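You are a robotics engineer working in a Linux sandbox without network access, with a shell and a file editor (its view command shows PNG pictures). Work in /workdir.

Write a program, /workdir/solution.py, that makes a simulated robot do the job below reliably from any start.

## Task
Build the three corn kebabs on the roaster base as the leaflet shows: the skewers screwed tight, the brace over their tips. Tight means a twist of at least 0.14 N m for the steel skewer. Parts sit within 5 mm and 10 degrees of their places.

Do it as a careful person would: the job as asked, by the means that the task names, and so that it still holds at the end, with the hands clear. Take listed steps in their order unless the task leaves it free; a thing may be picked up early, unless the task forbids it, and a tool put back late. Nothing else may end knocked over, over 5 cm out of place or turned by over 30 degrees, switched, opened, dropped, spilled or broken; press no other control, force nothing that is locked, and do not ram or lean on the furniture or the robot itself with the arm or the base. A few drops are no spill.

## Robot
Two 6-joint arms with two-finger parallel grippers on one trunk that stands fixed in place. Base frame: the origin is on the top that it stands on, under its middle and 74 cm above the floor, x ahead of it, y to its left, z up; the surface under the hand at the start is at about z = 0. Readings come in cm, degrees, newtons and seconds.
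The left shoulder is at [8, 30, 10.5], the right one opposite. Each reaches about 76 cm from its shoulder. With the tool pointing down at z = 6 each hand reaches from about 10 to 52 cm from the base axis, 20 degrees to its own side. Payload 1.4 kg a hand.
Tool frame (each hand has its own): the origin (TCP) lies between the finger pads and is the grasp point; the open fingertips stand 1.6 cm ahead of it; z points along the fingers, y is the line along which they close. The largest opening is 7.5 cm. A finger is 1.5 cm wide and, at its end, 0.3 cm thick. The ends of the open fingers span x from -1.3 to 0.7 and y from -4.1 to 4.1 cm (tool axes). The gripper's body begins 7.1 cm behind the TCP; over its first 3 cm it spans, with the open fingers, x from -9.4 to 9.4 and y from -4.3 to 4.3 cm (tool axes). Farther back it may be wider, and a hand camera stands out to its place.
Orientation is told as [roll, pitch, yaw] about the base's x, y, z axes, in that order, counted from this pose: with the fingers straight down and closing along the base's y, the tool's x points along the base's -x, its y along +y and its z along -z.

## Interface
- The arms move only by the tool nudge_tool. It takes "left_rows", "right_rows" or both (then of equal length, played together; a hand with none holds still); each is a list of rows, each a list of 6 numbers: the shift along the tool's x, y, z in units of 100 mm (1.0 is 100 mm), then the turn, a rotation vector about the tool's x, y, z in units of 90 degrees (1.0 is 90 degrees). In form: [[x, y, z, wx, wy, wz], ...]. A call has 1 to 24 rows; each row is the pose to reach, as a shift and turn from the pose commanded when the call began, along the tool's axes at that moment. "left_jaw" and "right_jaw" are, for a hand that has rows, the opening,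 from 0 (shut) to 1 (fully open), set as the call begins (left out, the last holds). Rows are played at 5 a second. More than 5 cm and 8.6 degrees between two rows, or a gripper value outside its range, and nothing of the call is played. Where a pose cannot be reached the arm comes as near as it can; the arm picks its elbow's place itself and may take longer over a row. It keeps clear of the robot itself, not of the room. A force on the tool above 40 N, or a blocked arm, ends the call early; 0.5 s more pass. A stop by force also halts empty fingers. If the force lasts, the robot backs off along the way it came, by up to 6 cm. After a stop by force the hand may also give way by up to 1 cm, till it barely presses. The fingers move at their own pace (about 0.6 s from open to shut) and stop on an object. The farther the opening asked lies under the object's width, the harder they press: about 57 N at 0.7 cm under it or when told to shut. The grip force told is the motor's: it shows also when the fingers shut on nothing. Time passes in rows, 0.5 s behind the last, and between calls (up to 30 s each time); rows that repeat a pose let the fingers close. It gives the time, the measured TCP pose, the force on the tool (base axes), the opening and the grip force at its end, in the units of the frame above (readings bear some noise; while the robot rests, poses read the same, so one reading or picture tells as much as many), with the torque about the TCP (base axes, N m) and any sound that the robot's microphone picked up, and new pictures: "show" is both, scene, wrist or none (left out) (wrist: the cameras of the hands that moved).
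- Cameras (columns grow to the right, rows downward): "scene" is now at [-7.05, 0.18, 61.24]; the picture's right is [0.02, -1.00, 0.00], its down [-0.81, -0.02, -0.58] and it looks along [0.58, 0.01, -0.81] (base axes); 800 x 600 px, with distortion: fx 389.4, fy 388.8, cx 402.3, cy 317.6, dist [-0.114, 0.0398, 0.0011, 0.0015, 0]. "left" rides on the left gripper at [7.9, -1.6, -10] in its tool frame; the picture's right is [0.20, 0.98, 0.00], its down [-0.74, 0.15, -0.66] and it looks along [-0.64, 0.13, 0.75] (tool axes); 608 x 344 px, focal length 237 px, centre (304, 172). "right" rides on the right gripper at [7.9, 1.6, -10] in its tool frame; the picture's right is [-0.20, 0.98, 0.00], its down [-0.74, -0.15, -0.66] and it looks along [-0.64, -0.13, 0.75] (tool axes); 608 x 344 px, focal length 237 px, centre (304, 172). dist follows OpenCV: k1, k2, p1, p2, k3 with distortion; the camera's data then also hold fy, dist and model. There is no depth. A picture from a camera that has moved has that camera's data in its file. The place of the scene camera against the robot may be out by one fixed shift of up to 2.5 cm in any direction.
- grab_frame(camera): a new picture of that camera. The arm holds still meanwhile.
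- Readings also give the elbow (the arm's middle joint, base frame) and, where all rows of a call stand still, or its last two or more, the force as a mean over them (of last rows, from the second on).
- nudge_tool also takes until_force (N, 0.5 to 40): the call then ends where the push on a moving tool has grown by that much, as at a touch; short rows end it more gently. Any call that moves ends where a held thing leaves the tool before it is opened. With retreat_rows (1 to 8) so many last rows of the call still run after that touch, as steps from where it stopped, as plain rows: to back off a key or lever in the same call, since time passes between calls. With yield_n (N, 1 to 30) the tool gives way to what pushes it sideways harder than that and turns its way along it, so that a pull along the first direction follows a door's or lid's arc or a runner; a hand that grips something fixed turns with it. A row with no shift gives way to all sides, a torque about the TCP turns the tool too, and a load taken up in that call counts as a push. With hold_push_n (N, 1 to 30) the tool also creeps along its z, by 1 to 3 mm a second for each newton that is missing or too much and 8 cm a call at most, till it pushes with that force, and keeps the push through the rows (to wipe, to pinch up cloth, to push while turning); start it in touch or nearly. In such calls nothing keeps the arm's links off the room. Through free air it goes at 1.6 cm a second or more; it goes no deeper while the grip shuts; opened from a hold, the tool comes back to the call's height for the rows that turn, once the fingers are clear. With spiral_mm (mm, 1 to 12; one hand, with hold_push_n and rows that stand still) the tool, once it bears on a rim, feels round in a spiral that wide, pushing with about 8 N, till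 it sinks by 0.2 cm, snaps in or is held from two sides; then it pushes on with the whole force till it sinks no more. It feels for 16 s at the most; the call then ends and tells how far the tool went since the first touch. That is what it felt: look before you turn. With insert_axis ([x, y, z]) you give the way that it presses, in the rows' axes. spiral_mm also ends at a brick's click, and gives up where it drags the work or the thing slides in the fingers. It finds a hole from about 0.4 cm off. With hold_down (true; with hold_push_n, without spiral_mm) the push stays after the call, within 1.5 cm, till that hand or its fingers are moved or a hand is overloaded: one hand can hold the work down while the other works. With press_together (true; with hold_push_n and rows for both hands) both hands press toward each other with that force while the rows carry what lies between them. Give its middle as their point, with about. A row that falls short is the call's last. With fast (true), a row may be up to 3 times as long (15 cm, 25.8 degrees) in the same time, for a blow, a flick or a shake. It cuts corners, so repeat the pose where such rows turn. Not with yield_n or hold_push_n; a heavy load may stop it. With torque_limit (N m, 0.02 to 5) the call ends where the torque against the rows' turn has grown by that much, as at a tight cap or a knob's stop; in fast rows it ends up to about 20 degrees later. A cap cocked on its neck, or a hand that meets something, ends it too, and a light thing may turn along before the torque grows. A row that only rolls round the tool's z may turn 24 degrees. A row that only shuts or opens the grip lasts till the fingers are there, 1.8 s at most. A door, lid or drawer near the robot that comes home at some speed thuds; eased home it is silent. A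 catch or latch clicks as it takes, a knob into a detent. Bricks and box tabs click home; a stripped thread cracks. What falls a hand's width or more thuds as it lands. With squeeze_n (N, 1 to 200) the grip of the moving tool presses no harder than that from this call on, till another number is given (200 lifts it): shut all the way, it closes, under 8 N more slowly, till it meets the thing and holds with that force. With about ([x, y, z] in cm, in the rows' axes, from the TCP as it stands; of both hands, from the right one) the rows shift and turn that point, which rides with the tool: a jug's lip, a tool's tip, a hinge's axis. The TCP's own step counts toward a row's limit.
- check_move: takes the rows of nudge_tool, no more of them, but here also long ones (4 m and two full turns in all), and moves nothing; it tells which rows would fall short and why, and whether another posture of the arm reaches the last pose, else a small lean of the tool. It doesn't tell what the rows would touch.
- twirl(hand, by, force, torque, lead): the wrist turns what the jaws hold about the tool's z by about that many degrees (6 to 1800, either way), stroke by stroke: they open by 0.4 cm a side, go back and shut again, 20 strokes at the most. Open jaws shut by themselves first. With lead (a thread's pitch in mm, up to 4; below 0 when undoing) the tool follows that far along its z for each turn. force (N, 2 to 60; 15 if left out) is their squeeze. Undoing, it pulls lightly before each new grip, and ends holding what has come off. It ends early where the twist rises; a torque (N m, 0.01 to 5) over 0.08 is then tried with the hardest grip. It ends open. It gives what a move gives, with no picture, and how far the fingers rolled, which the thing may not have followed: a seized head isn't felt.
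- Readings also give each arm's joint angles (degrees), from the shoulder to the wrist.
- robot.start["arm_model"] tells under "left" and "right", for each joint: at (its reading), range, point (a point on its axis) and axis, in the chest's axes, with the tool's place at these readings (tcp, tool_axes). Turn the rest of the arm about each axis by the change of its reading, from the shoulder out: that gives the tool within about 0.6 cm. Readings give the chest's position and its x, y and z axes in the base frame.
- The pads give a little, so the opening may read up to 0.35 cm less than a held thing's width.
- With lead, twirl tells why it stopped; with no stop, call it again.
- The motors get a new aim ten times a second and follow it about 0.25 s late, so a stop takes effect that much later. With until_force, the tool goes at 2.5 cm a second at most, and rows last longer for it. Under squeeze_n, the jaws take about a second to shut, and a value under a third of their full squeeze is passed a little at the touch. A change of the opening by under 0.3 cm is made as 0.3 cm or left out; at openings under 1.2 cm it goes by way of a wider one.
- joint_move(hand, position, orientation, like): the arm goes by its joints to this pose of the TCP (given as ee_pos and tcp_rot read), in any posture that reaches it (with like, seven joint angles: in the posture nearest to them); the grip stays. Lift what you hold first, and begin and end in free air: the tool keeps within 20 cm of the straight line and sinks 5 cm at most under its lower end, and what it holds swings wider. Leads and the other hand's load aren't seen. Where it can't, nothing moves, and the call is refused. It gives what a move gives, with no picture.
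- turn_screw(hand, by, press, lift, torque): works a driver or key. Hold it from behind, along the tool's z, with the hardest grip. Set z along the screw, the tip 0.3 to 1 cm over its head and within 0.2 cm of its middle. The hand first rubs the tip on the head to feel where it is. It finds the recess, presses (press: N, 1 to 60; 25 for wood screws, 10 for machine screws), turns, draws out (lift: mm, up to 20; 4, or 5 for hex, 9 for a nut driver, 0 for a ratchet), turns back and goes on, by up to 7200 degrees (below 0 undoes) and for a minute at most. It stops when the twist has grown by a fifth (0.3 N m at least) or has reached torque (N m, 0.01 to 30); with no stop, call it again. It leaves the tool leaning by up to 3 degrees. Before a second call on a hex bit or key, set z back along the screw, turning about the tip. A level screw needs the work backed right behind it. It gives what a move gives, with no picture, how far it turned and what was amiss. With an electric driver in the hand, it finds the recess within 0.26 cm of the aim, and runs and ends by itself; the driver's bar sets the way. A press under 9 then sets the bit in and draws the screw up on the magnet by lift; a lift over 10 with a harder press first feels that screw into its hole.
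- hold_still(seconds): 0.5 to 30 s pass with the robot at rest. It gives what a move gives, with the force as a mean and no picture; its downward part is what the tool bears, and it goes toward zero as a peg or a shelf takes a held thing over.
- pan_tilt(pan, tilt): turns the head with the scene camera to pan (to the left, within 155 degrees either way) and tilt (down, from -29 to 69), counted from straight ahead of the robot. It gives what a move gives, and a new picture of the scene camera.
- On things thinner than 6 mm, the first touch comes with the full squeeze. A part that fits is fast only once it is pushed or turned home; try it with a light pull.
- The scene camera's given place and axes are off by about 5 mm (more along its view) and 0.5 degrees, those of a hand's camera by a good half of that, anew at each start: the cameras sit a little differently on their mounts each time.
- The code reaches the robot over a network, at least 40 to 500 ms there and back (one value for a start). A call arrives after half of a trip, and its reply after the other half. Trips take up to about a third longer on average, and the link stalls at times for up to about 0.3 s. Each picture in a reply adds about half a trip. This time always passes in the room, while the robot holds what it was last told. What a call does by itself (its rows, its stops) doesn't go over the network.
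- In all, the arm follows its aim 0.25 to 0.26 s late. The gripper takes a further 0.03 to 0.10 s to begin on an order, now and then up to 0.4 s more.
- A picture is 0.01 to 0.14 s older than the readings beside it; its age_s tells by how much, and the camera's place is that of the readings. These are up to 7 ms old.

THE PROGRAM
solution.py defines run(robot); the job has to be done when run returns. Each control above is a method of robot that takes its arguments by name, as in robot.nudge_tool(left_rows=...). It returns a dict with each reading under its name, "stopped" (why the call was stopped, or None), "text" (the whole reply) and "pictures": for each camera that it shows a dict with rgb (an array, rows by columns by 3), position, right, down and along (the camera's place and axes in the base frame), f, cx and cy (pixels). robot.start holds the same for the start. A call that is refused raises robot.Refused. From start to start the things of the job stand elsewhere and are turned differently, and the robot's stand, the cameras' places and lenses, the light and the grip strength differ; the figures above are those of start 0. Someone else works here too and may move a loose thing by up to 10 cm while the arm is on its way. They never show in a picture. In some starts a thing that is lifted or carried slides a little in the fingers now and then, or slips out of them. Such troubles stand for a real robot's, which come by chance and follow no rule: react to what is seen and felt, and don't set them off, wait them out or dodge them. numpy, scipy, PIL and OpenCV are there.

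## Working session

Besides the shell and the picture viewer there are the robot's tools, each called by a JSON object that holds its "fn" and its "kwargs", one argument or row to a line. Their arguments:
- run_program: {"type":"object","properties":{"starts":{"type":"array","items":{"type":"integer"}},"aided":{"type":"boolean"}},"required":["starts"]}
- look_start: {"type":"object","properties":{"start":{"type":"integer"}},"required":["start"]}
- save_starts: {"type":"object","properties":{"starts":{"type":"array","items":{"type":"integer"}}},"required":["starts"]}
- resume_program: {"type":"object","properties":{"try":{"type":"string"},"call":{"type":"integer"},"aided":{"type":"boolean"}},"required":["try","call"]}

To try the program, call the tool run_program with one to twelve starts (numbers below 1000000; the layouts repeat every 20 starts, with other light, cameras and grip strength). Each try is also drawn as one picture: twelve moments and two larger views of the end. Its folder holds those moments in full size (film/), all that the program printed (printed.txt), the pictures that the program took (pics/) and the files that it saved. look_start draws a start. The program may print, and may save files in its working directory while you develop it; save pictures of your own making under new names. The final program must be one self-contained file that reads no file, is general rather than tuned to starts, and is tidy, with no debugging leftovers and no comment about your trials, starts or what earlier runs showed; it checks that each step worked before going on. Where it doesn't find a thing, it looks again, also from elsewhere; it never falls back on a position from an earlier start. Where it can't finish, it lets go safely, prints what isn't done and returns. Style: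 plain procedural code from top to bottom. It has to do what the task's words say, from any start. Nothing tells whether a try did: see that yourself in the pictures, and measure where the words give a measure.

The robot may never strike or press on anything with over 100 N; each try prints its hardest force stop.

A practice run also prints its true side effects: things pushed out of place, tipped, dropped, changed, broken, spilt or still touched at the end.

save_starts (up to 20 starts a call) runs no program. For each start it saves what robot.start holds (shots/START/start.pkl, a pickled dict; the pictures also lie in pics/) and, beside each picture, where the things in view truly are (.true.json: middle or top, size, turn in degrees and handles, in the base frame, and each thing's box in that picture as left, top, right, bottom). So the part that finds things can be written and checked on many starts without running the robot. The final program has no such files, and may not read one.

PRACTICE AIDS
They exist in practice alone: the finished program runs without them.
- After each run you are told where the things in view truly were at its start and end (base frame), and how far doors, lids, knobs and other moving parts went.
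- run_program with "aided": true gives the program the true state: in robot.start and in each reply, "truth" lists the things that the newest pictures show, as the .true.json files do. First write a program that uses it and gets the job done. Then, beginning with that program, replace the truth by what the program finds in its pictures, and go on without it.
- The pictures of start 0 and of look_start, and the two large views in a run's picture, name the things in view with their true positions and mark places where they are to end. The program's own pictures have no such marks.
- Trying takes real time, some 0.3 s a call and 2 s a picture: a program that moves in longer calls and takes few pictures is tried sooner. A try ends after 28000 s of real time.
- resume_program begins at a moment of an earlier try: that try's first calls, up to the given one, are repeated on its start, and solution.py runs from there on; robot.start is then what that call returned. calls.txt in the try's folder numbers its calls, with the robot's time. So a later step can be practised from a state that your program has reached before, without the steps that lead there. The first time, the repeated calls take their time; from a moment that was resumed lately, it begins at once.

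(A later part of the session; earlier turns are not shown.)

```bash
cd /workdir && cat src/i_plan.py src/z_run.py
```

```text
# ---------------------------------------------------------------- planning grasps
# A grasp is the tool's pose in the axes of the part. A site is where a part is to go on.

PAD = np.array([-0.15, 0, 0.8])  # the point of the finger pads through which a part's axis runs
WIDTHS = {"skewer": 2 * ROD, "brace": 2 * KNOB_RADIUS,
          **{kind: 2 * radius + 0.1 for kind, (radius, _) in ROUNDS.items()}}
PLAY = 1.6  # how much wider than a part the fingers open round it
LIFT = 2.8  # how far a part is lifted before it is carried off
HOVER = 1.3  # how far above its site a part is lined up


def grasp_at(height, pitch, spin=0.0):
    axes = tool_axes(spin, pitch)
    return height * UP - axes @ PAD, axes


def grasp_heights(kind, pitch):
    """Rounds are held as low as the fingertips allow, skewers as low as leaves the hand clear of tip and ground.
    Fingers that come from the side may take a skewer anywhere, best by its nut."""
    cosine, sine = np.cos(np.radians(pitch)), abs(np.sin(np.radians(pitch)))
    if kind in ROUNDS:
        return [0.8 * cosine + 1.05 * sine + 0.25]
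    if kind == "brace":
        return [3.3]
    if abs(pitch) > 70:
        return [NUT_HEIGHT / 2, 3.5, 5, 7]
    return [min(4.3 + 0.2 * max(44 - abs(pitch), 0, abs(pitch) - 50), 8)]


def girth(kind, grasp):
    """How wide a part is between the pads."""
    return 2 * NUT_RADIUS if kind == "skewer" and (grasp[0] + grasp[1] @ PAD)[2] < NUT_HEIGHT else WIDTHS[kind]


def posture(hand, point, axes, grasp):
    """The joint angles at which a part in this grasp has this pose."""
    return joints_for(hand, point + axes @ grasp[0], axes @ grasp[1])


def ease(q):
    """How comfortable a posture is."""
    return min(joint_room(q), 15) / 30 - abs(q[5]) / 200 - abs(q[4]) / 200


def way_in(hand, q, width, room):
    """A posture a little way off, from which the open hand has a straight way to this one."""
    point, axes = true_pose(hand, q)
    back = unit(axes[:, 0] * [1, 1, 0])
    for up, aside in ((4.5, 0), (4, 3), (4, -3), (8.5, 0), (1.5, 5), (3, -7), (1.5, -7), (6, -5), (6, 5)):
        path = line(hand, (point, axes), (point + up * UP + aside * back, axes))
        if (joint_room(path[-1]) > 2 and min(clearance(hand, path[-1], w, room) for w in (0, width)) > 0.7
                and all(clearance(hand, q, width, room) > 0 for q in path)):
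            return path[-1]
    return None


def picks(hand, part, pitch):
    """Yields ways to take hold of a part with the fingers at this pitch to its axis, best first."""
    room, others, options = obstacles(hand), obstacles(hand, part), []
    places = [part.x]
    if part.kind in ROUNDS and lies(part.x):
        places.append(place_of(part.x[:3] + axis_of(part.x) * ROUNDS[part.kind][1], axes_of(part.x) @ about(0, 180)))
    for x, height, spin in product(places, grasp_heights(part.kind, pitch), range(0, 360, 10)):
        point, axes = grasp_at(height, pitch, spin)
        for higher, spare in ((0, PLAY), (0, 1.0), (0.35, 1.0)) + ((0.55, 1.0),) * lies(part.x):
            grasp = point + higher * axes_of(x)[2], axes
            q, width = posture(hand, x[:3], axes_of(x), grasp), girth(part.kind, grasp) + spare
            untried = all(distance(q, bad) > 2.5 for bad in S.failed)
            if joint_room(q) > 3 and untried and clearance(hand, q, width, room) > 0:
                lifted = posture(hand, x[:3] + UP, axes_of(x), grasp)
                score = min(clearance(hand, lifted, width, others), 1) + min(off_body(hand, q), 7) / 5
                score += ease(q) + spare / 2 - higher - height / 4
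                options.append(SimpleNamespace(hand=hand, part=part, x=x, grasp=grasp, q=q, width=width, score=score))
                break
    for option in sorted(options, key=lambda option: -option.score):
        lifted = posture(hand, option.x[:3] + LIFT * UP, axes_of(option.x), option.grasp)
        if clearance(hand, lifted, 0, others) > 0:
            option.entry = way_in(hand, option.q, option.width, room)
            if option.entry is not None and allowed_loosely(hand, [*np.linspace(option.entry, option.q, 4), lifted]):
                yield option


def plan_mount(hand, kind, grasp, site, ahead=False):
    """The part's axes with which it best goes down onto a site, and how low it gets; or None.
    Ahead of the pick any such axes will do, but they must leave room to spare."""
    room, width, best = obstacles(hand), WIDTHS[kind] + 1.2, None
    heights = np.linspace(site.top[2] + HOVER, site.seat, int(2 * (site.top[2] + HOVER - site.seat)) + 2)
    for yaw in site.yaws:
        path, gaps = [posture(hand, np.r_[site.top[:2], heights[0]], about(2, yaw), grasp)], []
        while joint_room(path[-1]) > (5 if ahead else 2.5) and len(gaps) < len(heights):
            gaps.append(clearance(hand, path[-1], width, room))
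            if gaps[-1] < (0.05 if ahead else -0.1):
                gaps.pop()
                break
            height = heights[min(len(gaps), len(heights) - 1)]
            path.append(posture(hand, np.r_[site.top[:2], height], about(2, yaw), grasp))
        if gaps and heights[len(gaps) - 1] <= site.seat + site.slide + 0.01:
            low = heights[len(gaps) - 1]
            score = ease(path[0]) + min(gaps[0], 2) / 2 + min(np.median(gaps), 1) - 0.4 * low
            if best is None or score > best.score:
                best = SimpleNamespace(axes=about(2, yaw), low=low, score=score)
            if ahead:
                break
    return best


def nearer_first(point):
    return sorted(HANDS, key=lambda hand: norm(point - shoulder(hand)))


def plan_direct(part, site):
    """A pick with which the part can go straight onto the site, or None."""
    pitches = (44, 40, 48, 35, 30, 25, 20) if part.kind == "skewer" else (30, 35, 25, 40, 44, 20, 50, 57, 65)
    if lies(part.x):
        pitches = (65, 58, 72) if part.kind in ROUNDS else ()
    for pitch, hand in product(pitches, nearer_first(part.x[:3])):
        for pick in picks(hand, part, pitch):
            if plan_mount(hand, part.kind, pick.grasp, site, True):
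                return pick
            if part.kind != "brace":
                break
    return None


def free_spots(part):
    """Level places with room all round, those in front of the base first."""
    points = lattice((14, 2), (44, 2), 0) + [28, 0, 0]
    room = np.vstack([obstacles(hand, part) for hand in HANDS])
    room = room[room[:, 2] - room[:, 3] < 4]
    reach = abs(PART_BALLS[part.kind][:, :2]).max() + 1.5
    for point in sorted(points, key=lambda point: norm(point - S.base[:3] + [16, 0, 0])):
        on_board = above_ground(point + np.vstack([arc(reach), np.zeros(3)]) + 0.5 * UP) < 0
        gap = (cdist([point[:2]], room[:, :2]) - room[:, 3]).min()
        if (on_board.all() or not on_board.any()) and gap > reach + 1.5:
            yield point + BOARD * on_board[0] * UP


def can_put(hand, part, grasp, x, room, margin):
    """Whether the hand has room to lower a part in this grasp to the place x and to let it go."""
    width, path = girth(part.kind, grasp) + 1.2, [posture(hand, x[:3] + z * UP, axes_of(x), grasp) for z in (0.1, 2, 4)]
    return (all(joint_room(q) > 3 + 5 * margin and clearance(hand, q, width, room) > margin for q in path)
            and allowed_loosely(hand, path))


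def plan_put(hand, part, grasp, spot):
    """Yields places at the spot where a part in this grasp can be let go, upright or on its side."""
    room, spin, outward = obstacles(hand, part), bearing(grasp[1][:, 1]) - 90, bearing(spot - shoulder(hand))
    leans = {"skewer": (0, 96, -96), "brace": (0,)}.get(part.kind, (0, 90))
    for lean, swing in product(leans, (0, -30, 30, -60, 60, -90, 90, -120, 120, 180)):
        axes = about(2, outward + swing) @ about(1, lean) @ about(2, -spin)
        laid = SimpleNamespace(kind=part.kind, x=place_of(spot, axes))
        laid.x[2] += spot[2] - underside(laid)
        own = balls_of(laid)
        if (ball_gap(own, room) > 1 and (above_ground(own[:, :3]) - own[:, 3]).min() > -0.6
                and can_put(hand, part, grasp, laid.x, room, 0)):
            yield laid.x


def plan_relay(part, site, pitches=None, onward=plan_direct):
    """A pick, and a place to set the part down from where there is a way onward to the site; or None."""
    if pitches is None:
        pitches = (20, 0, 35, -20, 10, -10, -30)
        if lies(part.x):
            pitches = (60, 75, 90) if part.kind in ROUNDS else (-55, 62, -50, 57, -62, 68, -68)
    options = [pick for pitch, hand in product(pitches, nearer_first(part.x[:3]))
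               for pick in islice(picks(hand, part, pitch), 1)]
    turns = 5 if part.kind == "brace" or lies(part.x) else 1
    for spot in islice(free_spots(part), 0, 90, 3) if options else ():
        for pick in options[:4]:
            for x in islice(plan_put(pick.hand, part, pick.grasp, spot), turns):
                was, part.x = part.x, x
                plan = onward(part, site)
                part.x = was
                if plan:
                    return pick, x
    return None


def plan_rescue(part, site):
    """A fallen skewer that cannot be stood up where it lies is first laid down at a free spot."""
    if part.kind == "skewer" and lies(part.x):
        return plan_relay(part, site, (90, -90, -75, 75, 105, -105, -120, 120, -135), plan_relay)
    return None


def plans_for(parts, site):
    """Yields picks of these parts, each with the place where it has to be set down first (None for the direct ones)."""
    for pick in filter(None, (plan_direct(part, site) for part in parts)):
        yield pick, None
    yield from filter(None, (plan_relay(part, site) or plan_rescue(part, site) for part in parts))


def plan_strokes(foot, height, pitches, width, least):
    """The hand, grasp and range of yaws with the longest clockwise stroke about a skewer; or None."""
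    options = []
    for hand, pitch in product(HANDS, pitches):
        room, grasp = obstacles(hand), grasp_at(height, pitch)
        yaws = np.arange(175, -180, -5) + bearing(foot - shoulder(hand))
        path = [posture(hand, foot, about(2, yaw), grasp) for yaw in yaws]
        free = [joint_room(q) > 3 and clearance(hand, q, width + PLAY, room) > 0.15 for q in path]
        edges = np.flatnonzero(np.diff(np.r_[0, free, 0])).reshape(-1, 2)
        for first, end in edges[edges[:, 1] - edges[:, 0] > least / 5]:
            options.append(SimpleNamespace(hand=hand, width=width, yaws=yaws[first:end], path=path[first:end]))
    for option in sorted(options, key=lambda option: -len(option.yaws)):
        for option.door in np.argsort(abs(np.arange(len(option.yaws)) - len(option.yaws) / 2)):
            option.entry = way_in(option.hand, option.path[option.door], width + PLAY, obstacles(option.hand))
            if option.entry is not None:
                return option
    return None


def site_for(kind, k):
    """Where a part goes on at stud k: the top, the seat's height and how far the part may slide to it by itself."""
    x, yaws = seat(kind, k, S.stacks[k]), range(0, 360, 10)
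    top = np.r_[x[:2], S.base[2] + (STUD_TOP if kind == "skewer" else BOSS_TOP + SKEWER)]
    if kind == "skewer":
        return SimpleNamespace(top=top, seat=x[2], slide=0, yaws=yaws)
    if kind == "brace":
        return SimpleNamespace(top=top, seat=x[2] + 0.1, slide=0.7, yaws=x[5] + 120 * np.arange(3))
    return SimpleNamespace(top=top, seat=x[2] + 0.3, slide=4.2, yaws=yaws)

# ---------------------------------------------------------------- the job

def clear_hands():
    """Sets down what a hand still holds, and takes both hands to rest."""
    for hand in HANDS:
        part = S.held[hand]
        if holds(hand):
            lift_clear(hand)
            places = (x for above in (0, 0.8) for spot in islice(free_spots(part), 60)
                      for x in plan_put(hand, part, part.grasp, spot + above * UP))
            x = next(places, None)
            if x is None:
                raise Trouble(f"there is no place to set the {part.kind} down")
            put_down(hand, x)
        elif distance(S.goal[hand], stance(hand, *REST)) > 1:
            S.held[hand] = None
            grip(hand, opening(hand) + 1, rows=3)
            leave(hand)
        rest(hand)


def take_stock(kind, k, below):
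    """Finds the base and the loose parts anew, and whether the part that was being put on is on."""
    views = survey_again()
    S.stacks[k] = below
    guess = find_base(views)
    guess = S.base if guess is None else guess
    follow_base(nearest_views(views, guess[:3] + RIM_TOP * UP, 10), guess)
    x = seat(kind, k, below)
    found = part_at(nearest_views(views, x[:3] + UP), kind, x)
    note("stock", kind, found.x - x, found.likeness, S.base)  #dev
    if found.likeness > 0.95 and norm(found.x[:3] - x[:3]) < 0.6:
        S.stacks[k] = below + [kind]
    map_parts(views)
    note("    loose", [(part.kind, part.x) for part in S.loose])  #dev


def put_on(kind, k):
    """Puts a part on at stud k; after any trouble it looks over the table and begins again."""
    below = S.stacks[k]
    for attempt in range(8):
        try:
            if attempt:
                clear_hands()
                take_stock(kind, k, below)
            if S.stacks[k] == below:
                mount(fetch(kind, k), k)
            if kind == "skewer":
                screw(k)
            return
        except (Trouble, S.robot.Refused) as trouble:
            note("TROUBLE", trouble, "n", S.robot.n, "t", S.reply["time"])  #dev
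            last = trouble
    raise Trouble(last)


def learn_table():
    """Calibrates the robot and finds all things, from a second survey if the first one does not do."""
    for _ in range(2):
        views = survey()
        if calibrate(views) and map_table(views):
            return
    raise Trouble("the pictures do not tell where the roaster base is")


def run(robot):
    begin(robot)
    left = list(PARTS)
    try:
        learn_table()
        order = cycle(np.argsort(-np.linalg.norm(studs(S.base) - shoulder("right"), axis=1)))
        while left:
            put_on(left[0], next(order))
            left.pop(0)
    except (Trouble, robot.Refused) as trouble:
        print(f"Not done, because {trouble}. Still to be put on: {', '.join(left)}.")
    try:
        clear_hands()
    except (Trouble, robot.Refused) as trouble:
        print(f"The hands are not back at rest, because {trouble}.")
    note("DONE t", S.reply["time"], left)  #dev
```

```bash
cd /workdir && cat src/j_act.py
```

```text
# ---------------------------------------------------------------- seeing what a hand holds
# A slip is how a held part has moved since it was gripped: shifted across the fingers, along their
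# closing line and along its own axis, and turned about these three through the pads.

SLIP_SPREAD = np.array([0.05, 0.08, 1, 2, 10, 3])
KNOCK_SPREAD = np.array([0.7, 0.08, 1, 2, 20, 3])


def hole_shows(view, kind, x):
    """Up to 0.2, by how much darker than its surroundings the picture is where a round at x has its hole."""
    if kind not in ROUNDS:
        return 0.0
    axis = axis_of(x)
    face = x[:3] + axis * ROUNDS[kind][1] * ((view.eye - x[:3]) @ axis > 0)
    bright = sample(view.image, project(view, np.vstack([face, rim(face, axis, 0.85, view.eye, count=4)]))).max(1)
    return 0.7 * float(np.clip(1 - bright[0] / (bright[1:].min() + 1), 0, 0.3))


def sight(view, kind, x, reach=0.5):
    """The place of a part that stands at about x, as one picture has it; None if it is not there."""
    found, _ = search([view], SHAPES[kind], x, lattice((reach, 0.1), (reach, 0.1), 0, 0, 0, 0))
    lean = 1 if kind == "skewer" else 2
    found, share = fit([view], SHAPES[kind], found, [0.2, 0.2, 0.02, lean, lean, 3 * (kind == "brace")], (3, 2, 1.5))
    note("    sight", kind, "n", S.robot.n, found - x, "share", share, hole_shows(view, kind, found), true_of(kind, found))  #dev
    show([view], SHAPES[kind], found)  #dev
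    return found if share + hole_shows(view, kind, found) > (0.58 if kind in ROUNDS and not lies(x) else 0.5) else None


def holds(hand):
    return S.held[hand] is not None and opening(hand) > max(S.held[hand].girth - 1.2, 0.2)


def held_place(hand, slip):
    """The place of the held part if it has slipped so."""
    (point, axes), (offset, tool) = pose(hand), S.held[hand].gripped
    own, pad = axes @ tool.T, point + axes @ PAD
    frame = np.transpose([np.cross(axes[:, 1], own[:, 2]), axes[:, 1], own[:, 2]])
    swing = turn(frame @ slip[3:6])
    return place_of(pad + swing @ (point - own @ offset - pad + frame @ slip[:3]), swing @ own)


def grasp_on(hand, x):
    point, axes = pose(hand)
    return axes_of(x).T @ (point - x[:3]), axes_of(x).T @ axes


def on_held(view, part):
    """The picture for fitting the held part. In its own hand's picture a round lies in front of the fingers."""
    in_front = view.name != "scene" and part.kind in ROUNDS
    return variant(view, free=view.frame if in_front else view.free, of_base=False)


def round_held(view, part, x):
    """The picture without the held part."""
    view, spheres = variant(view, of_base=True), balls_of(SimpleNamespace(kind=part.kind, x=x))
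    for centre, radius in zip(spheres[:, :3], spheres[:, 3]):
        hide(view, rim(centre, view.axes[:, 2], radius + 0.25, view.eye + UP))
    return view


def fit_slip(hand, view, slides, shifts=(0,), spread=SLIP_SPREAD):
    """The slip that best fits a picture, from about one of these slides and shifts on, and the share that fits."""
    part = S.held[hand]

    def shape(slip, view):
        return SHAPES[part.kind](held_place(hand, slip), view)

    offsets = lattice(0, 0, (0.3, 0.06), 0, (3, 0.75), 0)
    tries = [search([view], shape, np.r_[part.slip[:2] + [shift, 0], slide, 0, angle, 0], offsets, 1.5)
             for shift, slide, angle in product(shifts, slides, range(-24, 25, 6))]
    tries = sorted(tries, key=lambda found: -found[1])[:2 + len(shifts)]
    guesses = [part.slip, np.zeros(6)] + [guess for guess, _ in tries]
    fits = [fit([view], shape, guess, spread, prior=np.zeros(6)) for guess in guesses]
    scores = [share + hole_shows(view, part.kind, held_place(hand, slip)) - 0.1 * min(abs(slip[2] - part.slip[2]), 0.6)
              for slip, share in fits]
    show([view], shape, fits[np.argmax(scores)][0])  #dev
    return fits[np.argmax(scores)]


def see_held(hand, view):
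    """Measures how the held part sits in the fingers; gives its place. A skewer can slide a long way.
    If a skewer or the brace has been knocked across the pads, its slip counts from there on."""
    part = S.held[hand]
    if not holds(hand):
        raise Trouble(f"the {part.kind} has slipped out of the fingers")
    view, slides = on_held(view, part), np.arange(-2.4, 1, 0.6) + part.slip[2] / 2
    fits = [fit_slip(hand, view, slides)]
    if part.kind == "skewer" and fits[0][1] < 0.5:
        fits.append(fit_slip(hand, view, np.arange(-9, -2, 0.6)))
    part.slip, share = max(fits, key=lambda found: found[1])
    if part.kind not in ROUNDS and share < 0.72:
        slip, better = fit_slip(hand, view, slides, np.arange(-1.5, 1.6, 0.5), KNOCK_SPREAD)
        note("    knock", part.kind, slip, share, better)  #dev
        if better > max(share + 0.15, 0.6) and abs(slip[0]) > 0.45:
            part.gripped, part.slip = grasp_on(hand, held_place(hand, slip)), np.zeros(6)
    x = held_place(hand, part.slip)
    note("    held", part.kind, "n", S.robot.n, "slip", part.slip, "share", max(f[1] for f in fits), "at", x, true_of(part.kind, x))  #dev
    part.grasp = grasp_on(hand, x)
    return x


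def follow_base(views, guess):
    """Takes a new place of the base if the pictures clearly have it there rather than at the old one."""
    _, before = fit(views, base_shape, S.base, [0.05, 0.05, 0, 0, 0, 0.4], (1.5, 1.5))
    base, share = fit(views, base_shape, np.r_[guess[:2], S.base[2:5], guess[5]], [0.3, 0.3, 0, 0, 0, 3])
    note("    base", base - S.base, before, share)  #dev
    if share > max(before + 0.17, 0.35) and norm(studs(base) - studs(S.base)) > 0.55:
        note("    BASE MOVED")  #dev
        S.base = base
    elif max(before, share - 0.1) < 0.2:
        raise Trouble("the base is not where it was")


def see_site(hand, k):
    """The held part's place, and the top and yaw of its site as the arm's readings have them.
    The pictures of hand and head are fitted together; if the base has shifted, that is noted."""
    part, wrist, scene = S.held[hand], look(hand), look("scene")
    x = see_held(hand, wrist)
    views = [on_held(wrist, part), on_held(scene, part), round_held(wrist, part, x), round_held(scene, part, x)]
    base, _ = search(views[2:], base_shape, S.base, lattice((1.2, 0.2), (1.2, 0.2), 0, 0, 0, (8, 2)), 1.5)
    follow_base(views[2:], base)

    def shape(p, view):
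        stray, shift = np.r_[p[6:9], 0, 0, 0], np.r_[p[9:11], 0, 0, 0, p[11]]
        if view.of_base:
            return base_shape(S.base + shift - stray * (view.name == hand), view)
        return SHAPES[part.kind](held_place(hand, p) + stray * (view.name != hand), view)

    p, _ = fit(views, shape, np.r_[part.slip, np.zeros(6)], np.r_[SLIP_SPREAD, [0.1] * 5, 0.7], prior=np.zeros(12))
    shares = [fit([view], shape, p, np.eye(12)[0] * 1e-3, (1.5,))[1] for view in views]  #dev
    x = held_place(hand, p)
    part.slip, part.grasp = p[:6], grasp_on(hand, x)
    top = S.base[:3] + np.r_[p[9:11], 0] - p[6:9] + about(2, p[11]) @ (site_for(part.kind, k).top - S.base[:3])
    note("    site", p, "shares", np.array(shares), "off", x[:3] - top)  #dev
    show(views, shape, p)  #dev
    return x, top, S.base[5] + p[11]


# ---------------------------------------------------------------- taking parts and putting them on

SQUEEZE = {"skewer": 200, "brace": 40, **{kind: 6 for kind in ROUNDS}}
LOW_HOVER = 0.45
AIMS = [(0, 0), (-0.2, 0.22), (-0.2, -0.22), (-0.3, 0), (0.15, 0.25), (0.15, -0.25), (0.3, 0)]  # outward and sideways
PRESS = 1.0  # how far below a site's top a part is sent; the soft arm turns that into a light push


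def bring(hand, point, axes, **options):
    """Takes the held part along a straight line to a pose."""
    offset, tool = S.held[hand].grasp
    return move(hand, point + axes @ offset, axes @ tool, **options)


def lift_clear(hand):
    """Lifts the held part straight up until it is seen to hang clear of the ground."""
    for _ in range(4):
        own = balls_of(SimpleNamespace(kind=S.held[hand].kind, x=see_held(hand, look(hand))))
        if (above_ground(own[:, :3]) - own[:, 3]).min() > 1.1:
            return
        follow(hand, rising(hand, *goal(hand), goal(hand)[0][2] + LIFT), step=1)


def take(pick):
    """Grips a part and lifts it."""
    hand, part = pick.hand, pick.part
    note("take", part.kind, hand, pick.x, "pitch", round(np.degrees(np.arccos(-pick.grasp[1][2, 2]))), "n", S.robot.n, "t", S.reply["time"])  #dev
    travel(hand, pick.entry, pick.width)
    x = sight(look(hand), part.kind, pick.x)
    S.failed.append(pick.q)
    if x is None:
        raise Trouble(f"the {part.kind} is not where it was")
    axes = axes_of(np.r_[pick.x[:5], x[5]])
    point = x[:3] + axes @ pick.grasp[0]
    stopped = move(hand, point + 0.7 * unit(goal(hand)[0] - point), axes @ pick.grasp[1], step=1.2)
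    stopped = stopped or move(hand, point, step=1)
    if stopped or norm(pose(hand)[0] - point) > 0.9:
        raise Trouble(f"the {hand} hand is held up on its way to the {part.kind}")
    settle(hand, 0.13)
    width, part.girth = grip(hand, 0, SQUEEZE[part.kind], 8), girth(part.kind, pick.grasp)
    note("    width", width)  #dev
    if not max(part.girth - 0.6, 0.15) < width < part.girth + 0.4:
        raise Trouble(f"the fingers have not got the {part.kind}")
    S.failed.pop()
    S.held[hand], S.loose = part, [other for other in S.loose if other is not part]
    across = pose(hand)[1][:, 1]
    centring = across * (across @ (pose(hand)[0] - point))
    part.slip, part.gripped = np.zeros(6), grasp_on(hand, x + np.r_[centring, 0, 0, 0])
    lift_clear(hand)


def line_up(hand, k, aim):
    """Brings the held part to just over its site, off by the aim; gives the site's top.
    A nut that touches its stud slides outward as the wrist gives way, so it starts a little inward."""
    inward = 0.2 * (S.held[hand].kind == "skewer")
    hover = about(2, bearing(pose(hand)[1][:, 2])) @ [aim[0] - inward, aim[1], LOW_HOVER]
    for count in range(4):
        x, top, yaw = see_site(hand, k)
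        axes = about(2, x[5] + (wrap(yaw - x[5], 120) if S.held[hand].kind == "brace" else 0))
        miss = x[:3] - top - hover
        if count and norm(miss * [1, 1, 0.4]) < 0.15 and norm(turn_of(axes.T @ axes_of(x))) < 1.5:
            break
        if miss[2] < -0.2 or miss[2] < 0.6 and norm(miss[:2]) > 0.6:
            move(hand, goal(hand)[0] + (HOVER - LOW_HOVER - miss[2]) * UP, step=1)
        bring(hand, top + hover, axes, step=0.8)
        offset, tool = S.held[hand].grasp
        settle(hand, 0.1, -tool.T @ offset)
    return top


def depth(hand, top):
    return top[2] - held_place(hand, S.held[hand].slip)[2]


def has_sunk(hand, top):
    """Whether the held part has gone onto its site, by the readings and by a picture."""
    note("    press", held_place(hand, S.held[hand].slip)[:3] - top, force(hand))  #dev
    if depth(hand, top) < 0.55:
        return False
    miss = see_held(hand, look(hand))[:3] - top
    return miss[2] < -0.5 and norm(miss[:2]) < 0.7


def feel_in(hand, top):
    """Presses the held part lightly on its site; if it only begins to go on, it is moved round in growing circles."""
    move(hand, goal(hand)[0] - (LOW_HOVER + PRESS) * UP, step=0.4)
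    (centre, axes), radii = goal(hand), (0.05, 0.17, 0.27, 0.35)
    if has_sunk(hand, top):
        return True
    for inner, outer in zip(radii, radii[1:]) if depth(hand, top) > 0.2 else ():
        points = centre + np.linspace(inner, outer, 17)[:, None] * arc(1, 0, 360, 17)
        follow(hand, [joints_for(hand, point, axes) for point in points], step=0.22)
        if has_sunk(hand, top):
            move(hand, centre, step=0.3)
            return True
    move(hand, centre + (PRESS + HOVER) * UP, step=0.8)
    return False


def let_go(hand):
    grip(hand, S.held[hand].girth + 1.2, rows=3)
    S.held[hand] = None


def leave(hand):
    """Draws the open hand away."""
    way_out = way_in(hand, S.goal[hand], opening(hand), obstacles(hand))
    if way_out is None:
        note("    no way out")  #dev
        follow(hand, rising(hand, *goal(hand), goal(hand)[0][2] + 5), step=1.2)
    else:
        move(hand, *true_pose(hand, way_out), step=1.5)


def mount(hand, k):
    """Puts the held part on at stud k."""
    part = S.held[hand]
    site = site_for(part.kind, k)
    plan = plan_mount(hand, part.kind, part.grasp, site)
    if plan is None:
        raise Trouble(f"the {part.kind} cannot be put on as it is held")
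    note("mount", part.kind, k, site.top, "low", plan.low, "n", S.robot.n)  #dev
    hovers = [posture(hand, site.top + height * UP, plan.axes, part.grasp) for height in (3, 2.2, HOVER)]
    travel(hand, next(q for q in hovers if joint_room(q) > 2))
    if not any(feel_in(hand, line_up(hand, k, aim)) for aim in AIMS):
        raise Trouble(f"the {part.kind} does not go on")
    if part.kind != "skewer":
        move(hand, goal(hand)[0] - (site.top[2] - PRESS - plan.low) * UP, step=0.8)
    note("    low", held_place(hand, part.slip), force(hand))  #dev
    x = seat(part.kind, k, S.stacks[k]) + np.r_[0.25 * (part.kind == "skewer") * UP, 0, 0, 0]
    S.stacks[k] = S.stacks[k] + [part.kind]
    let_go(hand)
    seen = sight(look(hand), part.kind, x) is not None
    leave(hand)
    if not seen and sight(look(hand), part.kind, x) is None:
        raise Trouble(f"the {part.kind} is not seen in its place")


def put_down(hand, x):
    part = S.held[hand]
    note("put down", part.kind, x, "n", S.robot.n)  #dev
    travel(hand, posture(hand, x[:3] + 4 * UP, axes_of(x), part.grasp))
    see_held(hand, look(hand))
    if not can_put(hand, part, part.grasp, x, obstacles(hand), -0.4):
        raise Trouble(f"the {part.kind} has slid in the fingers")
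    bring(hand, x[:3] + 0.6 * UP, axes_of(x), step=1.2)
    settle(hand, 0.15)
    bring(hand, x[:3] - 0.1 * UP, axes_of(x), step=0.5)
    part.x = x
    S.loose.append(part)
    let_go(hand)
    leave(hand)
    found = sight(look(hand), part.kind, x, 1.0)
    part.x = x if found is None else found


def fetch(kind, k):
    """Takes a part of this kind so that it can go on at stud k, if need be by way of a free spot; gives the hand.
    One that has fallen into the dish comes first, before the stacks grow round it."""
    site = site_for(kind, k)
    parts = sorted([part for part in S.loose if part.kind == kind], key=lambda part: norm(part.x[:3] - S.base[:3]))
    for _ in range(3):
        in_dish = [part for part in parts if norm(part.x[:2] - S.base[:2]) < BASE_RADIUS]
        plan = next(plans_for(in_dish, site), None) or next(plans_for(parts, site), None)
        if plan is None:
            break
        pick, x = plan
        take(pick)
        if x is None:
            return pick.hand
        put_down(pick.hand, x)
    raise Trouble(f"no {kind} is found within reach")


# ---------------------------------------------------------------- screwing a skewer tight

def turn_skewer(plan, degrees, squeeze, **options):
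    """Turns a skewer clockwise stroke by stroke, by so many degrees or till the twist has stopped two
    strokes in a row; tells whether it has."""
    hand, path, stops = plan.hand, plan.path, 0
    note("turn", hand, plan.yaws[[0, -1]], "n", S.robot.n, "t", S.reply["time"])  #dev
    travel(hand, plan.entry, plan.width + PLAY)
    move(hand, *true_pose(hand, path[plan.door]), step=1.2)
    at = plan.door
    while degrees > 0 and stops < 2:
        follow(hand, path[at::-1])
        settle(hand, 0.12)
        if abs(grip(hand, 0, squeeze, 5) - plan.width) > 0.3:
            note("    width", opening(hand))  #dev
            raise Trouble("the fingers have not got the skewer")
        held = opening(hand)  #dev
        stopped = follow(hand, path, **options)
        if stopped and "torque" not in stopped:
            raise Trouble(f"the {hand} hand was stopped in turning the skewer: {stopped}")
        stops, degrees = stops + 1 if stopped else 0, degrees - 5 * (len(path) - 1)
        at = int(np.argmin([norm(q - S.goal[hand]) for q in path]))
        note("    stroke", held, bool(stopped), 5 * at, torque(hand), force(hand))  #dev
        grip(hand, plan.width + PLAY, rows=2)
    follow(hand, path[at:plan.door] + path[at:plan.door:-1] + [path[plan.door]])
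    move(hand, *true_pose(hand, plan.entry), step=1.5)
    return stops == 2


def screw(k):
    """Spins the skewer down by its rod, then tightens it by its nut."""
    foot = seat("skewer", k, [])[:3]
    spin = plan_strokes(foot, 11, (0, 15, 30), 2 * ROD, 40)
    tighten = plan_strokes(foot, 1.55, (-22, -30), 2 * NUT_RADIUS - 0.1, 20)
    if spin is None or tighten is None:
        raise Trouble("there is no room for turning the skewer")
    turn_skewer(spin, 1150, 30, step=2)
    if not turn_skewer(tighten, 1300, 40, step=0.5, torque_limit=0.2):
        raise Trouble("the skewer does not get tight")
    rest(tighten.hand)
```

```bash
cd /workdir && cat src/f_find.py; cat w/off.py
```

```text
# ---------------------------------------------------------------- finding the parts

def on_table(points):
    return (points[..., 0] > 5) & (points[..., 0] < 65) & (abs(points[..., 1]) < 72)


def dark_dots(view):
    """The pixels of dark dots as big as a round's hole, with bright all round them."""
    if not hasattr(view, "dots"):
        bright = view.image.max(2).astype(np.float32)
        soft = cv2.GaussianBlur(bright, (0, 0), 1.0 if view.name == "scene" else 1.6)
        low = (soft == cv2.erode(soft, np.ones((5, 5)))) & (bright < 0.7 * cv2.dilate(bright, np.ones((13, 13))) - 5)
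        pixels = np.argwhere(low & (view.free > 0))[:, ::-1].astype(float)
        places = at_height(view, pixels, 2.5)
        pixels, places = pixels[on_table(places)], places[on_table(places)]
        star = np.multiply.outer(np.linspace(0.35, 0.9, 6), [heading(a)[:2] for a in range(0, 360, 30)])
        scale = view.f / ((places - view.eye) @ view.axes[:, 2])
        view.dots = pixels
        if len(pixels):
            around = sample(bright, pixels[:, None, None] + scale[:, None, None, None] * star).max(1).min(1)
            view.dots = pixels[sample(bright, pixels) < 0.68 * around - 5]
    return view.dots


def hole_places(views):
    """Where dark dots of the pictures meet at the height of a round, best first."""
    heights = np.arange(0.3, 4.4, 0.1)
    views = [view for view in views if len(dark_dots(view))]
    if not views:
        return np.zeros((0, 3))
    points = np.vstack([np.stack([at_height(view, view.dots, z) for z in heights], 1) for view in views])
    votes = -0.05 * abs(heights - 2.7)
    for view in views:
        gaps = KDTree(view.dots).query(project(view, points), distance_upper_bound=8)[0]
        votes = votes + np.exp(-0.5 * (gaps / 1.3) ** 2) * (0.5 if view.name == "scene" else 1)
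    return peaks(points[np.arange(len(points)), votes.argmax(1)], votes.max(1), 1.2, 1.6, 50)


def peaks(points, scores, apart, least, most):
    """The best points, each some way from the better ones."""
    found = []
    while len(found) < most and scores.max() > least:
        found.append(points[scores.argmax()])
        scores = np.where(np.linalg.norm(points - found[-1], axis=1) < apart, -np.inf, scores)
    return found


def best_turn(views, pivot, curves, turns):
    """With which of the turns about a pivot these curves best lie along edges, and how well."""
    points, tangents = np.vstack(curves), np.vstack([np.gradient(curve, axis=0) for curve in curves])
    points, tangents = pivot + points @ turns.transpose(0, 2, 1), tangents @ turns.transpose(0, 2, 1)
    scores = lie_along(views, points, tangents, 1.3)
    return turns[scores.argmax()], scores.max()


def has_colour(kind, rgb):
    """Whether these colours are those of the side of such a round."""
    red, green = np.moveaxis(np.log((rgb[..., :2] + 5) / (rgb[..., 1:] + 5)), -1, 0)
    glare = rgb[..., 1] > 235
    if kind == "corn":
        return (red > 0.05 - 0.1 * glare) & (red < 0.36) & (green > 0.5 + 0.5 * red - 0.25 * glare)
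    return (red < 0.06) & (green > 0.35) & ~glare if kind == "zucchini" else red > 0.38


def colour_places(views, kind):
    """Where most pictures show the colour of such a round."""
    points = lattice((30, 0.6), (72, 0.6), 0) + [35, 0, 1.7]
    votes, seen = np.zeros(len(points)), np.zeros(len(points))
    for view in views:
        tinted = cv2.blur(has_colour(kind, view.image + np.float32(0)).astype(np.float32), (7, 7))
        visible = shows(view, points)
        votes, seen = votes + visible * sample(tinted, project(view, points)), seen + visible
    return peaks(points, votes / (seen + 1), 3, 0.3, 12)


def coloured(kind, views, curves):
    """The share of a curve in each picture that has the colour of such a round: without, and with the white
    to which strong light bleaches corn."""
    rgb = np.vstack([sample(view.image, project(view, curve))[shows(view, curve)]
                     for view, curve in zip(views, curves)])
    tinted, bleached = has_colour(kind, rgb), (kind == "corn") & (rgb[:, 1] > 195) & (rgb[:, 0] < 1.08 * rgb[:, 1])
    return np.array([tinted.sum(), (tinted | bleached).sum()]) / (len(rgb) + 1)


def colour_contrast(views, kind, x):
    """How much more the side of a round at x has its colour than what lies about it, and how much that
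    colour recurs farther out, as on a patterned cloth."""
    (radius, height), axis = ROUNDS[kind], axis_of(x)
    centre = x[:3] + axis * height / 2
    side = coloured(kind, views, [rim(centre, axis, radius, view.eye, "near")[3:-3] for view in views])
    around, beyond = (coloured(kind, views, [rim(centre, unit(view.eye - centre), radius + gap, view.eye)
                                             for view in views]) for gap in (1.3, 2.5))
    return max(side - around), beyond[0]


def part_at(views, kind, x):
    """Fits a part to the pictures, beginning at the place x. A likeness above 1 tells that it is there."""
    spread = [0.3] * 3 + {"skewer": [2, 2, 0], "brace": [5, 5, 5]}.get(kind, [8, 8, 0])
    x, share = fit(views, SHAPES[kind], x, spread, (3, 2, 1.5, 1.5))
    if kind not in ROUNDS:
        return SimpleNamespace(kind=kind, x=x, merit=share, likeness=share / 0.5)
    colour, pattern = colour_contrast(views, kind, x)
    return SimpleNamespace(kind=kind, x=x, merit=share + colour / 3 - 0.7 * pattern,
                           likeness=min(share / 0.55, colour / 0.3))


def middle(part):
    return part.x[:3] + axis_of(part.x) * (ROUNDS[part.kind][1] / 2 if part.kind in ROUNDS else 1)


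def underside(part):
    radius, height = {"skewer": (NUT_RADIUS, NUT_HEIGHT), "brace": (0, 0), **ROUNDS}[part.kind]
    axis = axis_of(part.x)
    return part.x[2] + min(0, height * axis[2]) - radius * norm(axis[:2])


def level(part):
    """A round that leans by less than a board's edge would make it lean lies flat."""
    if part.kind in ROUNDS and norm(part.x[3:5]) < 11:
        part.x = np.r_[middle(part) - ROUNDS[part.kind][1] / 2 * UP, 0, 0, 0]
    return part


def add_best(parts, guesses, least=1.0):
    """Adds the best of the guesses, if it is good, rests on the table or a board, and nothing else lies there."""
    guesses = [guess for guess in guesses if guess.likeness > least and -0.6 < underside(guess) < BOARD + 0.5]
    if guesses:
        best = max(guesses, key=lambda guess: guess.merit)
        if all(norm(middle(best) - middle(part)) > 2.5 for part in parts + built()):
            parts.append(level(best))


def find_rounds(views, holes, parts):
    """Most rounds show their hole; those that do not are found by their colour."""
    turns = np.array([axes_of(x) for x in lattice(0, 0, 0, (40, 8), (40, 8), 0)])
    for hole in holes:
        near, guesses = nearest_views(views, hole, 6), []
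        for kind, (radius, height) in ROUNDS.items():
            axes, score = best_turn(near, hole, [arc(min(radius, 2.15))], turns)
            if score > 0.2:
                guesses.append(part_at(near, kind, place_of(hole - height * axes[:, 2], axes)))
        add_best(parts, guesses)
    offsets = lattice((1.5, 0.25), (1.5, 0.25), (0.75, 0.25), 0, 0, 0)
    leans = np.c_[np.zeros((23, 3)), np.vstack([np.zeros(3), arc(28, 0, 324, 10), arc(90, 0, 165, 12)])]
    for kind, (radius, height) in ROUNDS.items():
        for point in colour_places(views, kind) if missing(parts, kind, 0.85) else []:
            if all(norm(point - middle(part)) > 3.2 for part in parts):
                near = nearest_views(views, point, 6)
                tries = [search(near, SHAPES[kind], x + np.r_[point - axis_of(x) * height / 2, 0, 0, 0], offsets)
                         for x in leans]
                add_best(parts, [part_at(near, kind, max(tries, key=lambda found: found[1])[0])], 0.9)


def find_brace(views, holes, parts):
    """Any hole that is not a round's may be one of the brace's three."""
    turns = np.array([axes_of(x) for x in lattice(0, 0, 0, (16, 8), (16, 8), (178, 4))])
    curves, guesses = [curve - [STUD_CIRCLE, 0, PLATE] for curve in BRACE_PLATE], []
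    for hole in [hole for hole in holes if all(norm(hole - middle(part)) > 2 for part in parts)][:16]:
        axes, score = best_turn(nearest_views(views, hole, 6), hole, curves, turns)
        if score > 0.12:
            x = place_of(hole - axes @ [STUD_CIRCLE, 0, PLATE], axes)
            guesses.append(part_at(nearest_views(views, x[:3]), "brace", x))
    add_best(parts, guesses)


def find_skewers(views, parts):
    """Skewers that stand show as upright lines in all pictures."""
    feet = lattice((30, 0.3), (66, 0.3), 0) + [35, 0, 0]
    votes, seen = np.zeros(len(feet)), np.zeros(len(feet))
    for view in views:
        visible = shows(view, feet + 5 * UP)
        if visible.any():
            votes[visible] += lie_along([view], feet[visible, None] + np.outer([4.5, 7, 9.5, 12], UP), UP, 2)
        seen += visible
    for foot in peaks(feet, votes / (seen + 3), 2, 0.12, 10):
        near = nearest_views(views, foot + 4 * UP)
        x, _ = search(near, rod_shape, np.r_[foot, 0, 0, 0], lattice((0.5, 0.1), (0.5, 0.1), 0, 0, 0, 0))
        add_best(parts, [part_at(near, "skewer", np.r_[x[:2], height, 0, 0, 0]) for height in (0, BOARD)])


def find_tipped(views, parts):
    """A skewer that has missed its stud leans away from it, with its nut on the edge of the boss."""
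    offsets = lattice((0.6, 0.15), (0.6, 0.15), 0, (4, 2), (4, 2), 0)
    for stud in [stud for stud, stack in zip(studs(S.base), S.stacks) if not stack]:
        near = nearest_views(views, stud + 4 * UP)
        tries = [search(near, skewer_shape, np.r_[stud + UP + away * way, lean * way], offsets, 1.5)
                 for way in arc(1) for away, lean in ((2.3, 16), (1.7, 24))]
        add_best(parts, [part_at(near, "skewer", x) for x, _ in sorted(tries, key=lambda found: -found[1])[:3]])


def thin_lines(view):
    """The picture with nothing left in it but thin lines and specks."""
    bright = cv2.morphologyEx(view.image, cv2.MORPH_TOPHAT, np.ones((9, 9)))
    dark = cv2.morphologyEx(view.image, cv2.MORPH_BLACKHAT, np.ones((9, 9)))
    return variant(view, image=np.maximum(bright, dark))


def low_lines(views):
    """The middles and directions of thin straight things just above the table, best first.
    The ends of each straight edge in a picture are put at the heights at which the other pictures agree."""
    heights = (lattice((1.2, 0.3), (1.2, 0.3), 0) + 1.6)[:, :2]
    pieces = []
    for view in views:
        found = cv2.createLineSegmentDetector().detect(cv2.cvtColor(view.image, cv2.COLOR_RGB2GRAY))[0]
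        for pixels in np.reshape(() if found is None else found, (-1, 2, 2)):
            ends = at_height(view, pixels, 1.6)
            if 4 < norm(ends[1] - ends[0]) < 12 and on_table(ends).all() and shows(view, ends).all():
                pieces.append(at_height(view, pixels, heights[..., None]))
    if not pieces:
        return []
    starts, ends = np.moveaxis(pieces, 2, 0)
    votes, seen = np.zeros(starts.shape[:2]), np.zeros(len(starts))
    for view in views:
        visible = shows(view, (starts + ends).mean(1) / 2)
        if visible.any():
            points = np.linspace(starts[visible], ends[visible], 6, axis=2)
            votes[visible] += lie_along([thin_lines(view)], points, unit(ends - starts)[visible, :, None], 1.5)
        seen += visible
    best = np.arange(len(votes)), votes.argmax(1)
    directions = unit(ends - starts)[best]
    lines = np.c_[(starts + ends)[best] / 2, 5 * directions * np.sign(directions[:, 1:2])]
    return [(row[:3], row[3:] / 5) for row in peaks(lines, votes[best] / (seen + 3), 2.5, 0.15, 24)]


def find_fallen(views, parts):
    """Skewers that lie are thin lines with a nut at one end."""
    guesses = []
    for point, direction in low_lines(views):
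        near, slides = nearest_views(views, point), np.outer(np.arange(-0.75, 0.8, 0.15), np.r_[direction, 0, 0, 0])
        tries = [search(near, skewer_shape, place_along(point - back * axis, axis), slides, 1.5)
                 for axis in (direction, -direction) for back in np.arange(4, 12, 1.5)]
        for x, _ in sorted(tries, key=lambda found: -found[1])[:2]:
            x, _ = search(near, skewer_shape, x, lattice(*[(0.45, 0.15)] * 3, (3, 3), (3, 3), 0), 1.5)
            guesses.append(part_at(near, "skewer", x))
    S.gl = guesses  #dev
    for guess in sorted(guesses, key=lambda guess: -guess.merit):
        if missing(parts, "skewer", guess.merit):
            add_best(parts, [guess])


def wanted(kind):
    """How many parts of this kind the job still needs."""
    return PARTS.count(kind) - sum(stack.count(kind) for stack in S.stacks)


def missing(parts, kind, merit):
    """Whether too few of these parts are better than this."""
    return sum(part.kind == kind and part.merit > merit for part in parts) < wanted(kind)


def find_parts(views):
    """The loose parts: of all that looks like one, as many of the best as the job still needs."""
    parts, holes = [], hole_places(views)
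    find_skewers(views, parts)
    find_rounds(views, holes, parts)
    find_brace(views, holes, parts)
    for known in S.loose:
        add_best(parts, [part_at(nearest_views(views, middle(known), 6), known.kind, known.x)])
    for find in (find_tipped, find_fallen):
        if missing(parts, "skewer", 0.6):
            find(views, parts)
    parts.sort(key=lambda part: -part.merit)
    S.cands = parts  #dev
    return [part for kind in SHAPES for part in [part for part in parts if part.kind == kind][:wanted(kind)]]


def find_base(views):
    """The big dark dish, or None."""
    middles, ring = lattice((22, 0.8), (36, 0.8), 0) + [36, 0, RIM_TOP], arc(9.7)
    scores = lie_along(views, middles[:, None] + ring, np.cross(UP, ring), 2.5)
    guesses = []
    for point in peaks(middles, scores, 4, 0, 3):
        near = nearest_views(views, point, 10)
        x, _ = search(near, lambda x, view: base_shape(x, view)[:2], np.r_[point[:2], np.zeros(4)],
                      lattice((0.8, 0.1), (0.8, 0.1), 0, 0, 0, 0))
        marks = [foot + (np.linspace((stack_top(stack) + 1) * UP, 14.5 * UP, 24) if stack else arc(1.4) + BOSS_TOP * UP)
                 for foot, stack in zip(studs(np.zeros(6)), S.stacks)]
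        yaws = np.arange(-60, 60, 1.5) + (0 if S.base is None else S.base[5])
        axes, _ = best_turn(near, x[:3], marks, np.array([about(2, yaw) for yaw in yaws]))
        guesses.append(fit(near, base_shape, place_of(x[:3], axes), [0.3, 0.3, 0.1, 0, 0, 3]))
    x, share = max(guesses, key=lambda guess: guess[1], default=(None, 0))
    S.share = [g[1] for g in guesses]  #dev
    return x if share > 0.3 else None


def find_leaflet(views):
    """Balls that fill the leaflet, which is the steep plane on which most of the spots above the table lie."""
    spots, chance = S.spots[S.spots[:, 2] > 2], np.random.default_rng(0)
    corners = spots[chance.integers(len(spots), size=(500, 3))]
    normals = unit(np.cross(corners[:, 1] - corners[:, 0], corners[:, 2] - corners[:, 0]))
    on_plane = abs(np.einsum("nij,nj->ni", spots - corners[:, :1], normals)) < 0.3
    spots = spots[on_plane[(on_plane.sum(1) * (abs(abs(normals[:, 2]) - 0.4) < 0.35)).argmax()]]
    normal = np.linalg.svd(spots - spots.mean(0), full_matrices=False)[2][2]
    normal *= np.sign(normal[2])
    across = unit(np.cross(UP, normal))
    slope, spread = np.cross(normal, across), (spots - spots.mean(0)) @ across
    windows = abs(spread - np.arange(-20, 20, 0.5)[:, None]) < 21
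    spread = spread[windows[windows.sum(1).argmax()]]
    foot = spots.mean(0) - slope * spots[:, 2].mean() / slope[2] + across * (spread.min() + spread.max()) / 2

    def sides(x, view):
        return [foot + (x[0] + side) * across + np.linspace(2 * slope, 28 * slope, 20) for side in (21, -21)]

    x, _ = search(views, sides, [0], lattice((5, 0.1)), 1.5)
    grid = lattice((20, 2), (16, 2), 0) + [x[0], 16, -1.4]
    return balls(foot + grid @ [across, slope, normal], 2.0)


def find_board(views, side):
    """The middle, yaw and half sides of the cutting board on this side of the base."""
    sizes = np.array([13.0, 12.0])
    corners = np.array([[1, 1], [-1, 1], [-1, -1], [1, -1], [1, 1]])

    def shape(x, view=None):
        points = np.c_[corners * x[3:5], np.zeros(5)] @ about(2, x[2]).T + [x[0], x[1], BOARD]
        return [np.linspace(a, b, 18)[1:-1] for a, b in zip(points, points[1:])]

    middles = lattice((12, 1), (12, 1), 0) + S.base[:3] + [0, 27 * side, 0]
    near, scores = nearest_views(views, middles.mean(0), 10), []
    for yaw in range(-20, 21, 4):
        curves = shape(np.r_[0, 0, yaw, sizes])
        tangents = np.vstack([np.gradient(curve, axis=0) for curve in curves])
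        scores.append(lie_along(near, middles[:, None] + np.vstack(curves), tangents, 4))
    yaw, best = np.unravel_index(np.argmax(scores), np.shape(scores))
    offsets = lattice((1, 0.5), (1, 0.5), (3, 1), (1, 0.5), (1, 0.5))
    x, _ = search(near, shape, np.r_[middles[best, :2], 4 * yaw - 20, sizes], offsets, 2.5)
    return fit(near, shape, x, [0.5, 0.5, 2, 0.3, 0.3], (6, 4, 3, 2))[0]


def map_parts(views):
    """Finds the loose parts. Crowds of spots above the table that belong to no known thing are clutter."""
    S.loose = find_parts(views)
    known = np.vstack([S.fixed, base_balls()] + [balls_of(part) for part in S.loose])
    S.spots = S.spots[(S.spots[:, 2] > 1.7) & ((cdist(S.spots, known[:, :3]) - known[:, 3]).min(1) > 2)]
    S.clutter = balls(S.spots[(cdist(S.spots, S.spots) < 4).sum(1) > 3], 1.8)


def map_table(views):
    """Finds all that stands on the table; tells whether the base is among it."""
    S.base = find_base(views)
    if S.base is None:
        return False
    S.boards = [find_board(views, side) for side in (1, -1)]
    S.fixed = find_leaflet([view for view in views if view.name == "scene"])
    map_parts(views)
    pins = balls([part.x[:3] for part in S.loose if part.kind == "skewer"], 0.7)
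    S.fixed = np.vstack([S.fixed, pins])
    return True
# offline: views from the pictures of a run of the final build
import glob,json,os,pickle,sys,numpy as np
from PIL import Image
src='\n'.join(open(f).read() for f in sorted(glob.glob(os.environ.get('SRC','/workdir/src')+'/[a-z]_*.py')))
exec(''.join(l for l in src.splitlines(True) if '#dev' not in l))
def open_run(run,K):
    st=pickle.load(open(f'/workdir/shots/{K}/start.pkl','rb'))
    begin(SimpleNamespace(start=st)); S.mount={}
    for h in HANDS:
        p=st['pictures'][h]; c=np.array([p['right'],p['down'],p['along']]).T; t,a=told_pose(h)
        S.mount[h]=(a.T@(np.array(p['position'])-t),a.T@c)
    S.files=sorted((int(os.path.basename(f).split('_')[0]),os.path.basename(f)[:-4].split('_')[1],f) for f in glob.glob(f'/workdir/runs/{run}_start{K}/pics/*.png'))
    tr=[]
    for f in glob.glob(f'/workdir/shots/{K}/pics/*.true.json'):
        j=json.load(open(f)); j=j if isinstance(j,list) else j.get('things',j)
        for t in j:
            if not any(t['name']==u['name'] and norm(np.array(t['centre'])-u['centre'])<.5 for u in tr): tr.append(t)
    S.truth=tr
def views_of(lo,hi,rest_scene=False):
    arms={h:(stance(h,*REST),FULL_OPEN) for h in HANDS}; out=[]
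    for n,name,f in S.files:
        if not lo<=n<=hi: continue
        p=json.load(open(f[:-4]+'.json')); p['rgb']=np.array(Image.open(f).convert('RGB'))
        if name!='scene':
            c=np.array([p['right'],p['down'],p['along']]).T; u,_,v=np.linalg.svd(c@S.mount[name][1].T); a=u@v
            arms={**arms,name:(inverse(name,np.array(p['position'])-a@S.mount[name][0],a),FULL_OPEN)}
        out.append(make_view(name,p,arms)); out[-1].n=n
    return out
def first_survey():
    fs=[n for n,_,_ in S.files if n>0][:35]
    return views_of(fs[0],fs[-1])
def resurveys():
    fs=S.files[38:]; out=[]
    for i,(n,name,f) in enumerate(fs):
        if name=='scene':
            run=[]
            for m,nm,_ in fs[i+1:]:
                if nm=='scene' or (run and nm=='left' and run[-1][1]=='right'): break
                run.append((m,nm))
            L=sum(nm=='left' for _,nm in run)
            if L>=10 and len(run)-L>=10: out.append((n,run[min(len(run),L+14)-1][0]))
    return out
def goto(n,hand,width):
    """Makes the readings those of wrist picture n, and look() give the pictures from there on."""
    f=next(f for m,_,f in S.files if m==n); p=json.load(open(f[:-4]+'.json'))
    c=np.array([p['right'],p['down'],p['along']]).T; u,_,v=np.linalg.svd(c@S.mount[hand][1].T); a=u@v
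    other=HANDS[1-HANDS.index(hand)]; t,b=forward(other,stance(other,*REST))
    S.reply={**S.reply,hand+'_ee_pos':np.array(p['position'])-a@S.mount[hand][0],hand+'_tcp_rot':Rotation.from_matrix(a@TOOL_DOWN.T).as_euler('xyz',degrees=True),hand+'_width':width,
      other+'_ee_pos':t,other+'_tcp_rot':Rotation.from_matrix(b@TOOL_DOWN.T).as_euler('xyz',degrees=True),other+'_width':7.5}
    def grab_frame(camera):
        f=next(f for m,name,f in S.files if m>=n and name==camera); p=json.load(open(f[:-4]+'.json')); p['rgb']=np.array(Image.open(f).convert('RGB'))
        return {'pictures':{camera:p}}
    S.robot=SimpleNamespace(grab_frame=grab_frame)
def draw(v,curves,box,scale,text='',gamma=.6):
    a=v.image[box[1]:box[3],box[0]:box[2]].astype(float); a=cv2.resize((255*(a/255)**gamma).astype(np.uint8),None,fx=scale,fy=scale,interpolation=cv2.INTER_CUBIC)
    for cs,col in curves:
        for p in project(v,np.vstack(cs)): cv2.circle(a,tuple(int(round(t)) for t in (p+.5-box[:2])*scale-.5),1,col,-1)
    cv2.putText(a,text,(3,15),0,.5,(255,0,255),1); return a
def montage(ims,cols,f='/workdir/w/o.png'):
    while len(ims)%cols: ims.append(ims[0]*0)
    Image.fromarray(np.vstack([np.hstack(ims[i:i+cols]) for i in range(0,len(ims),cols)])).save(f)
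```

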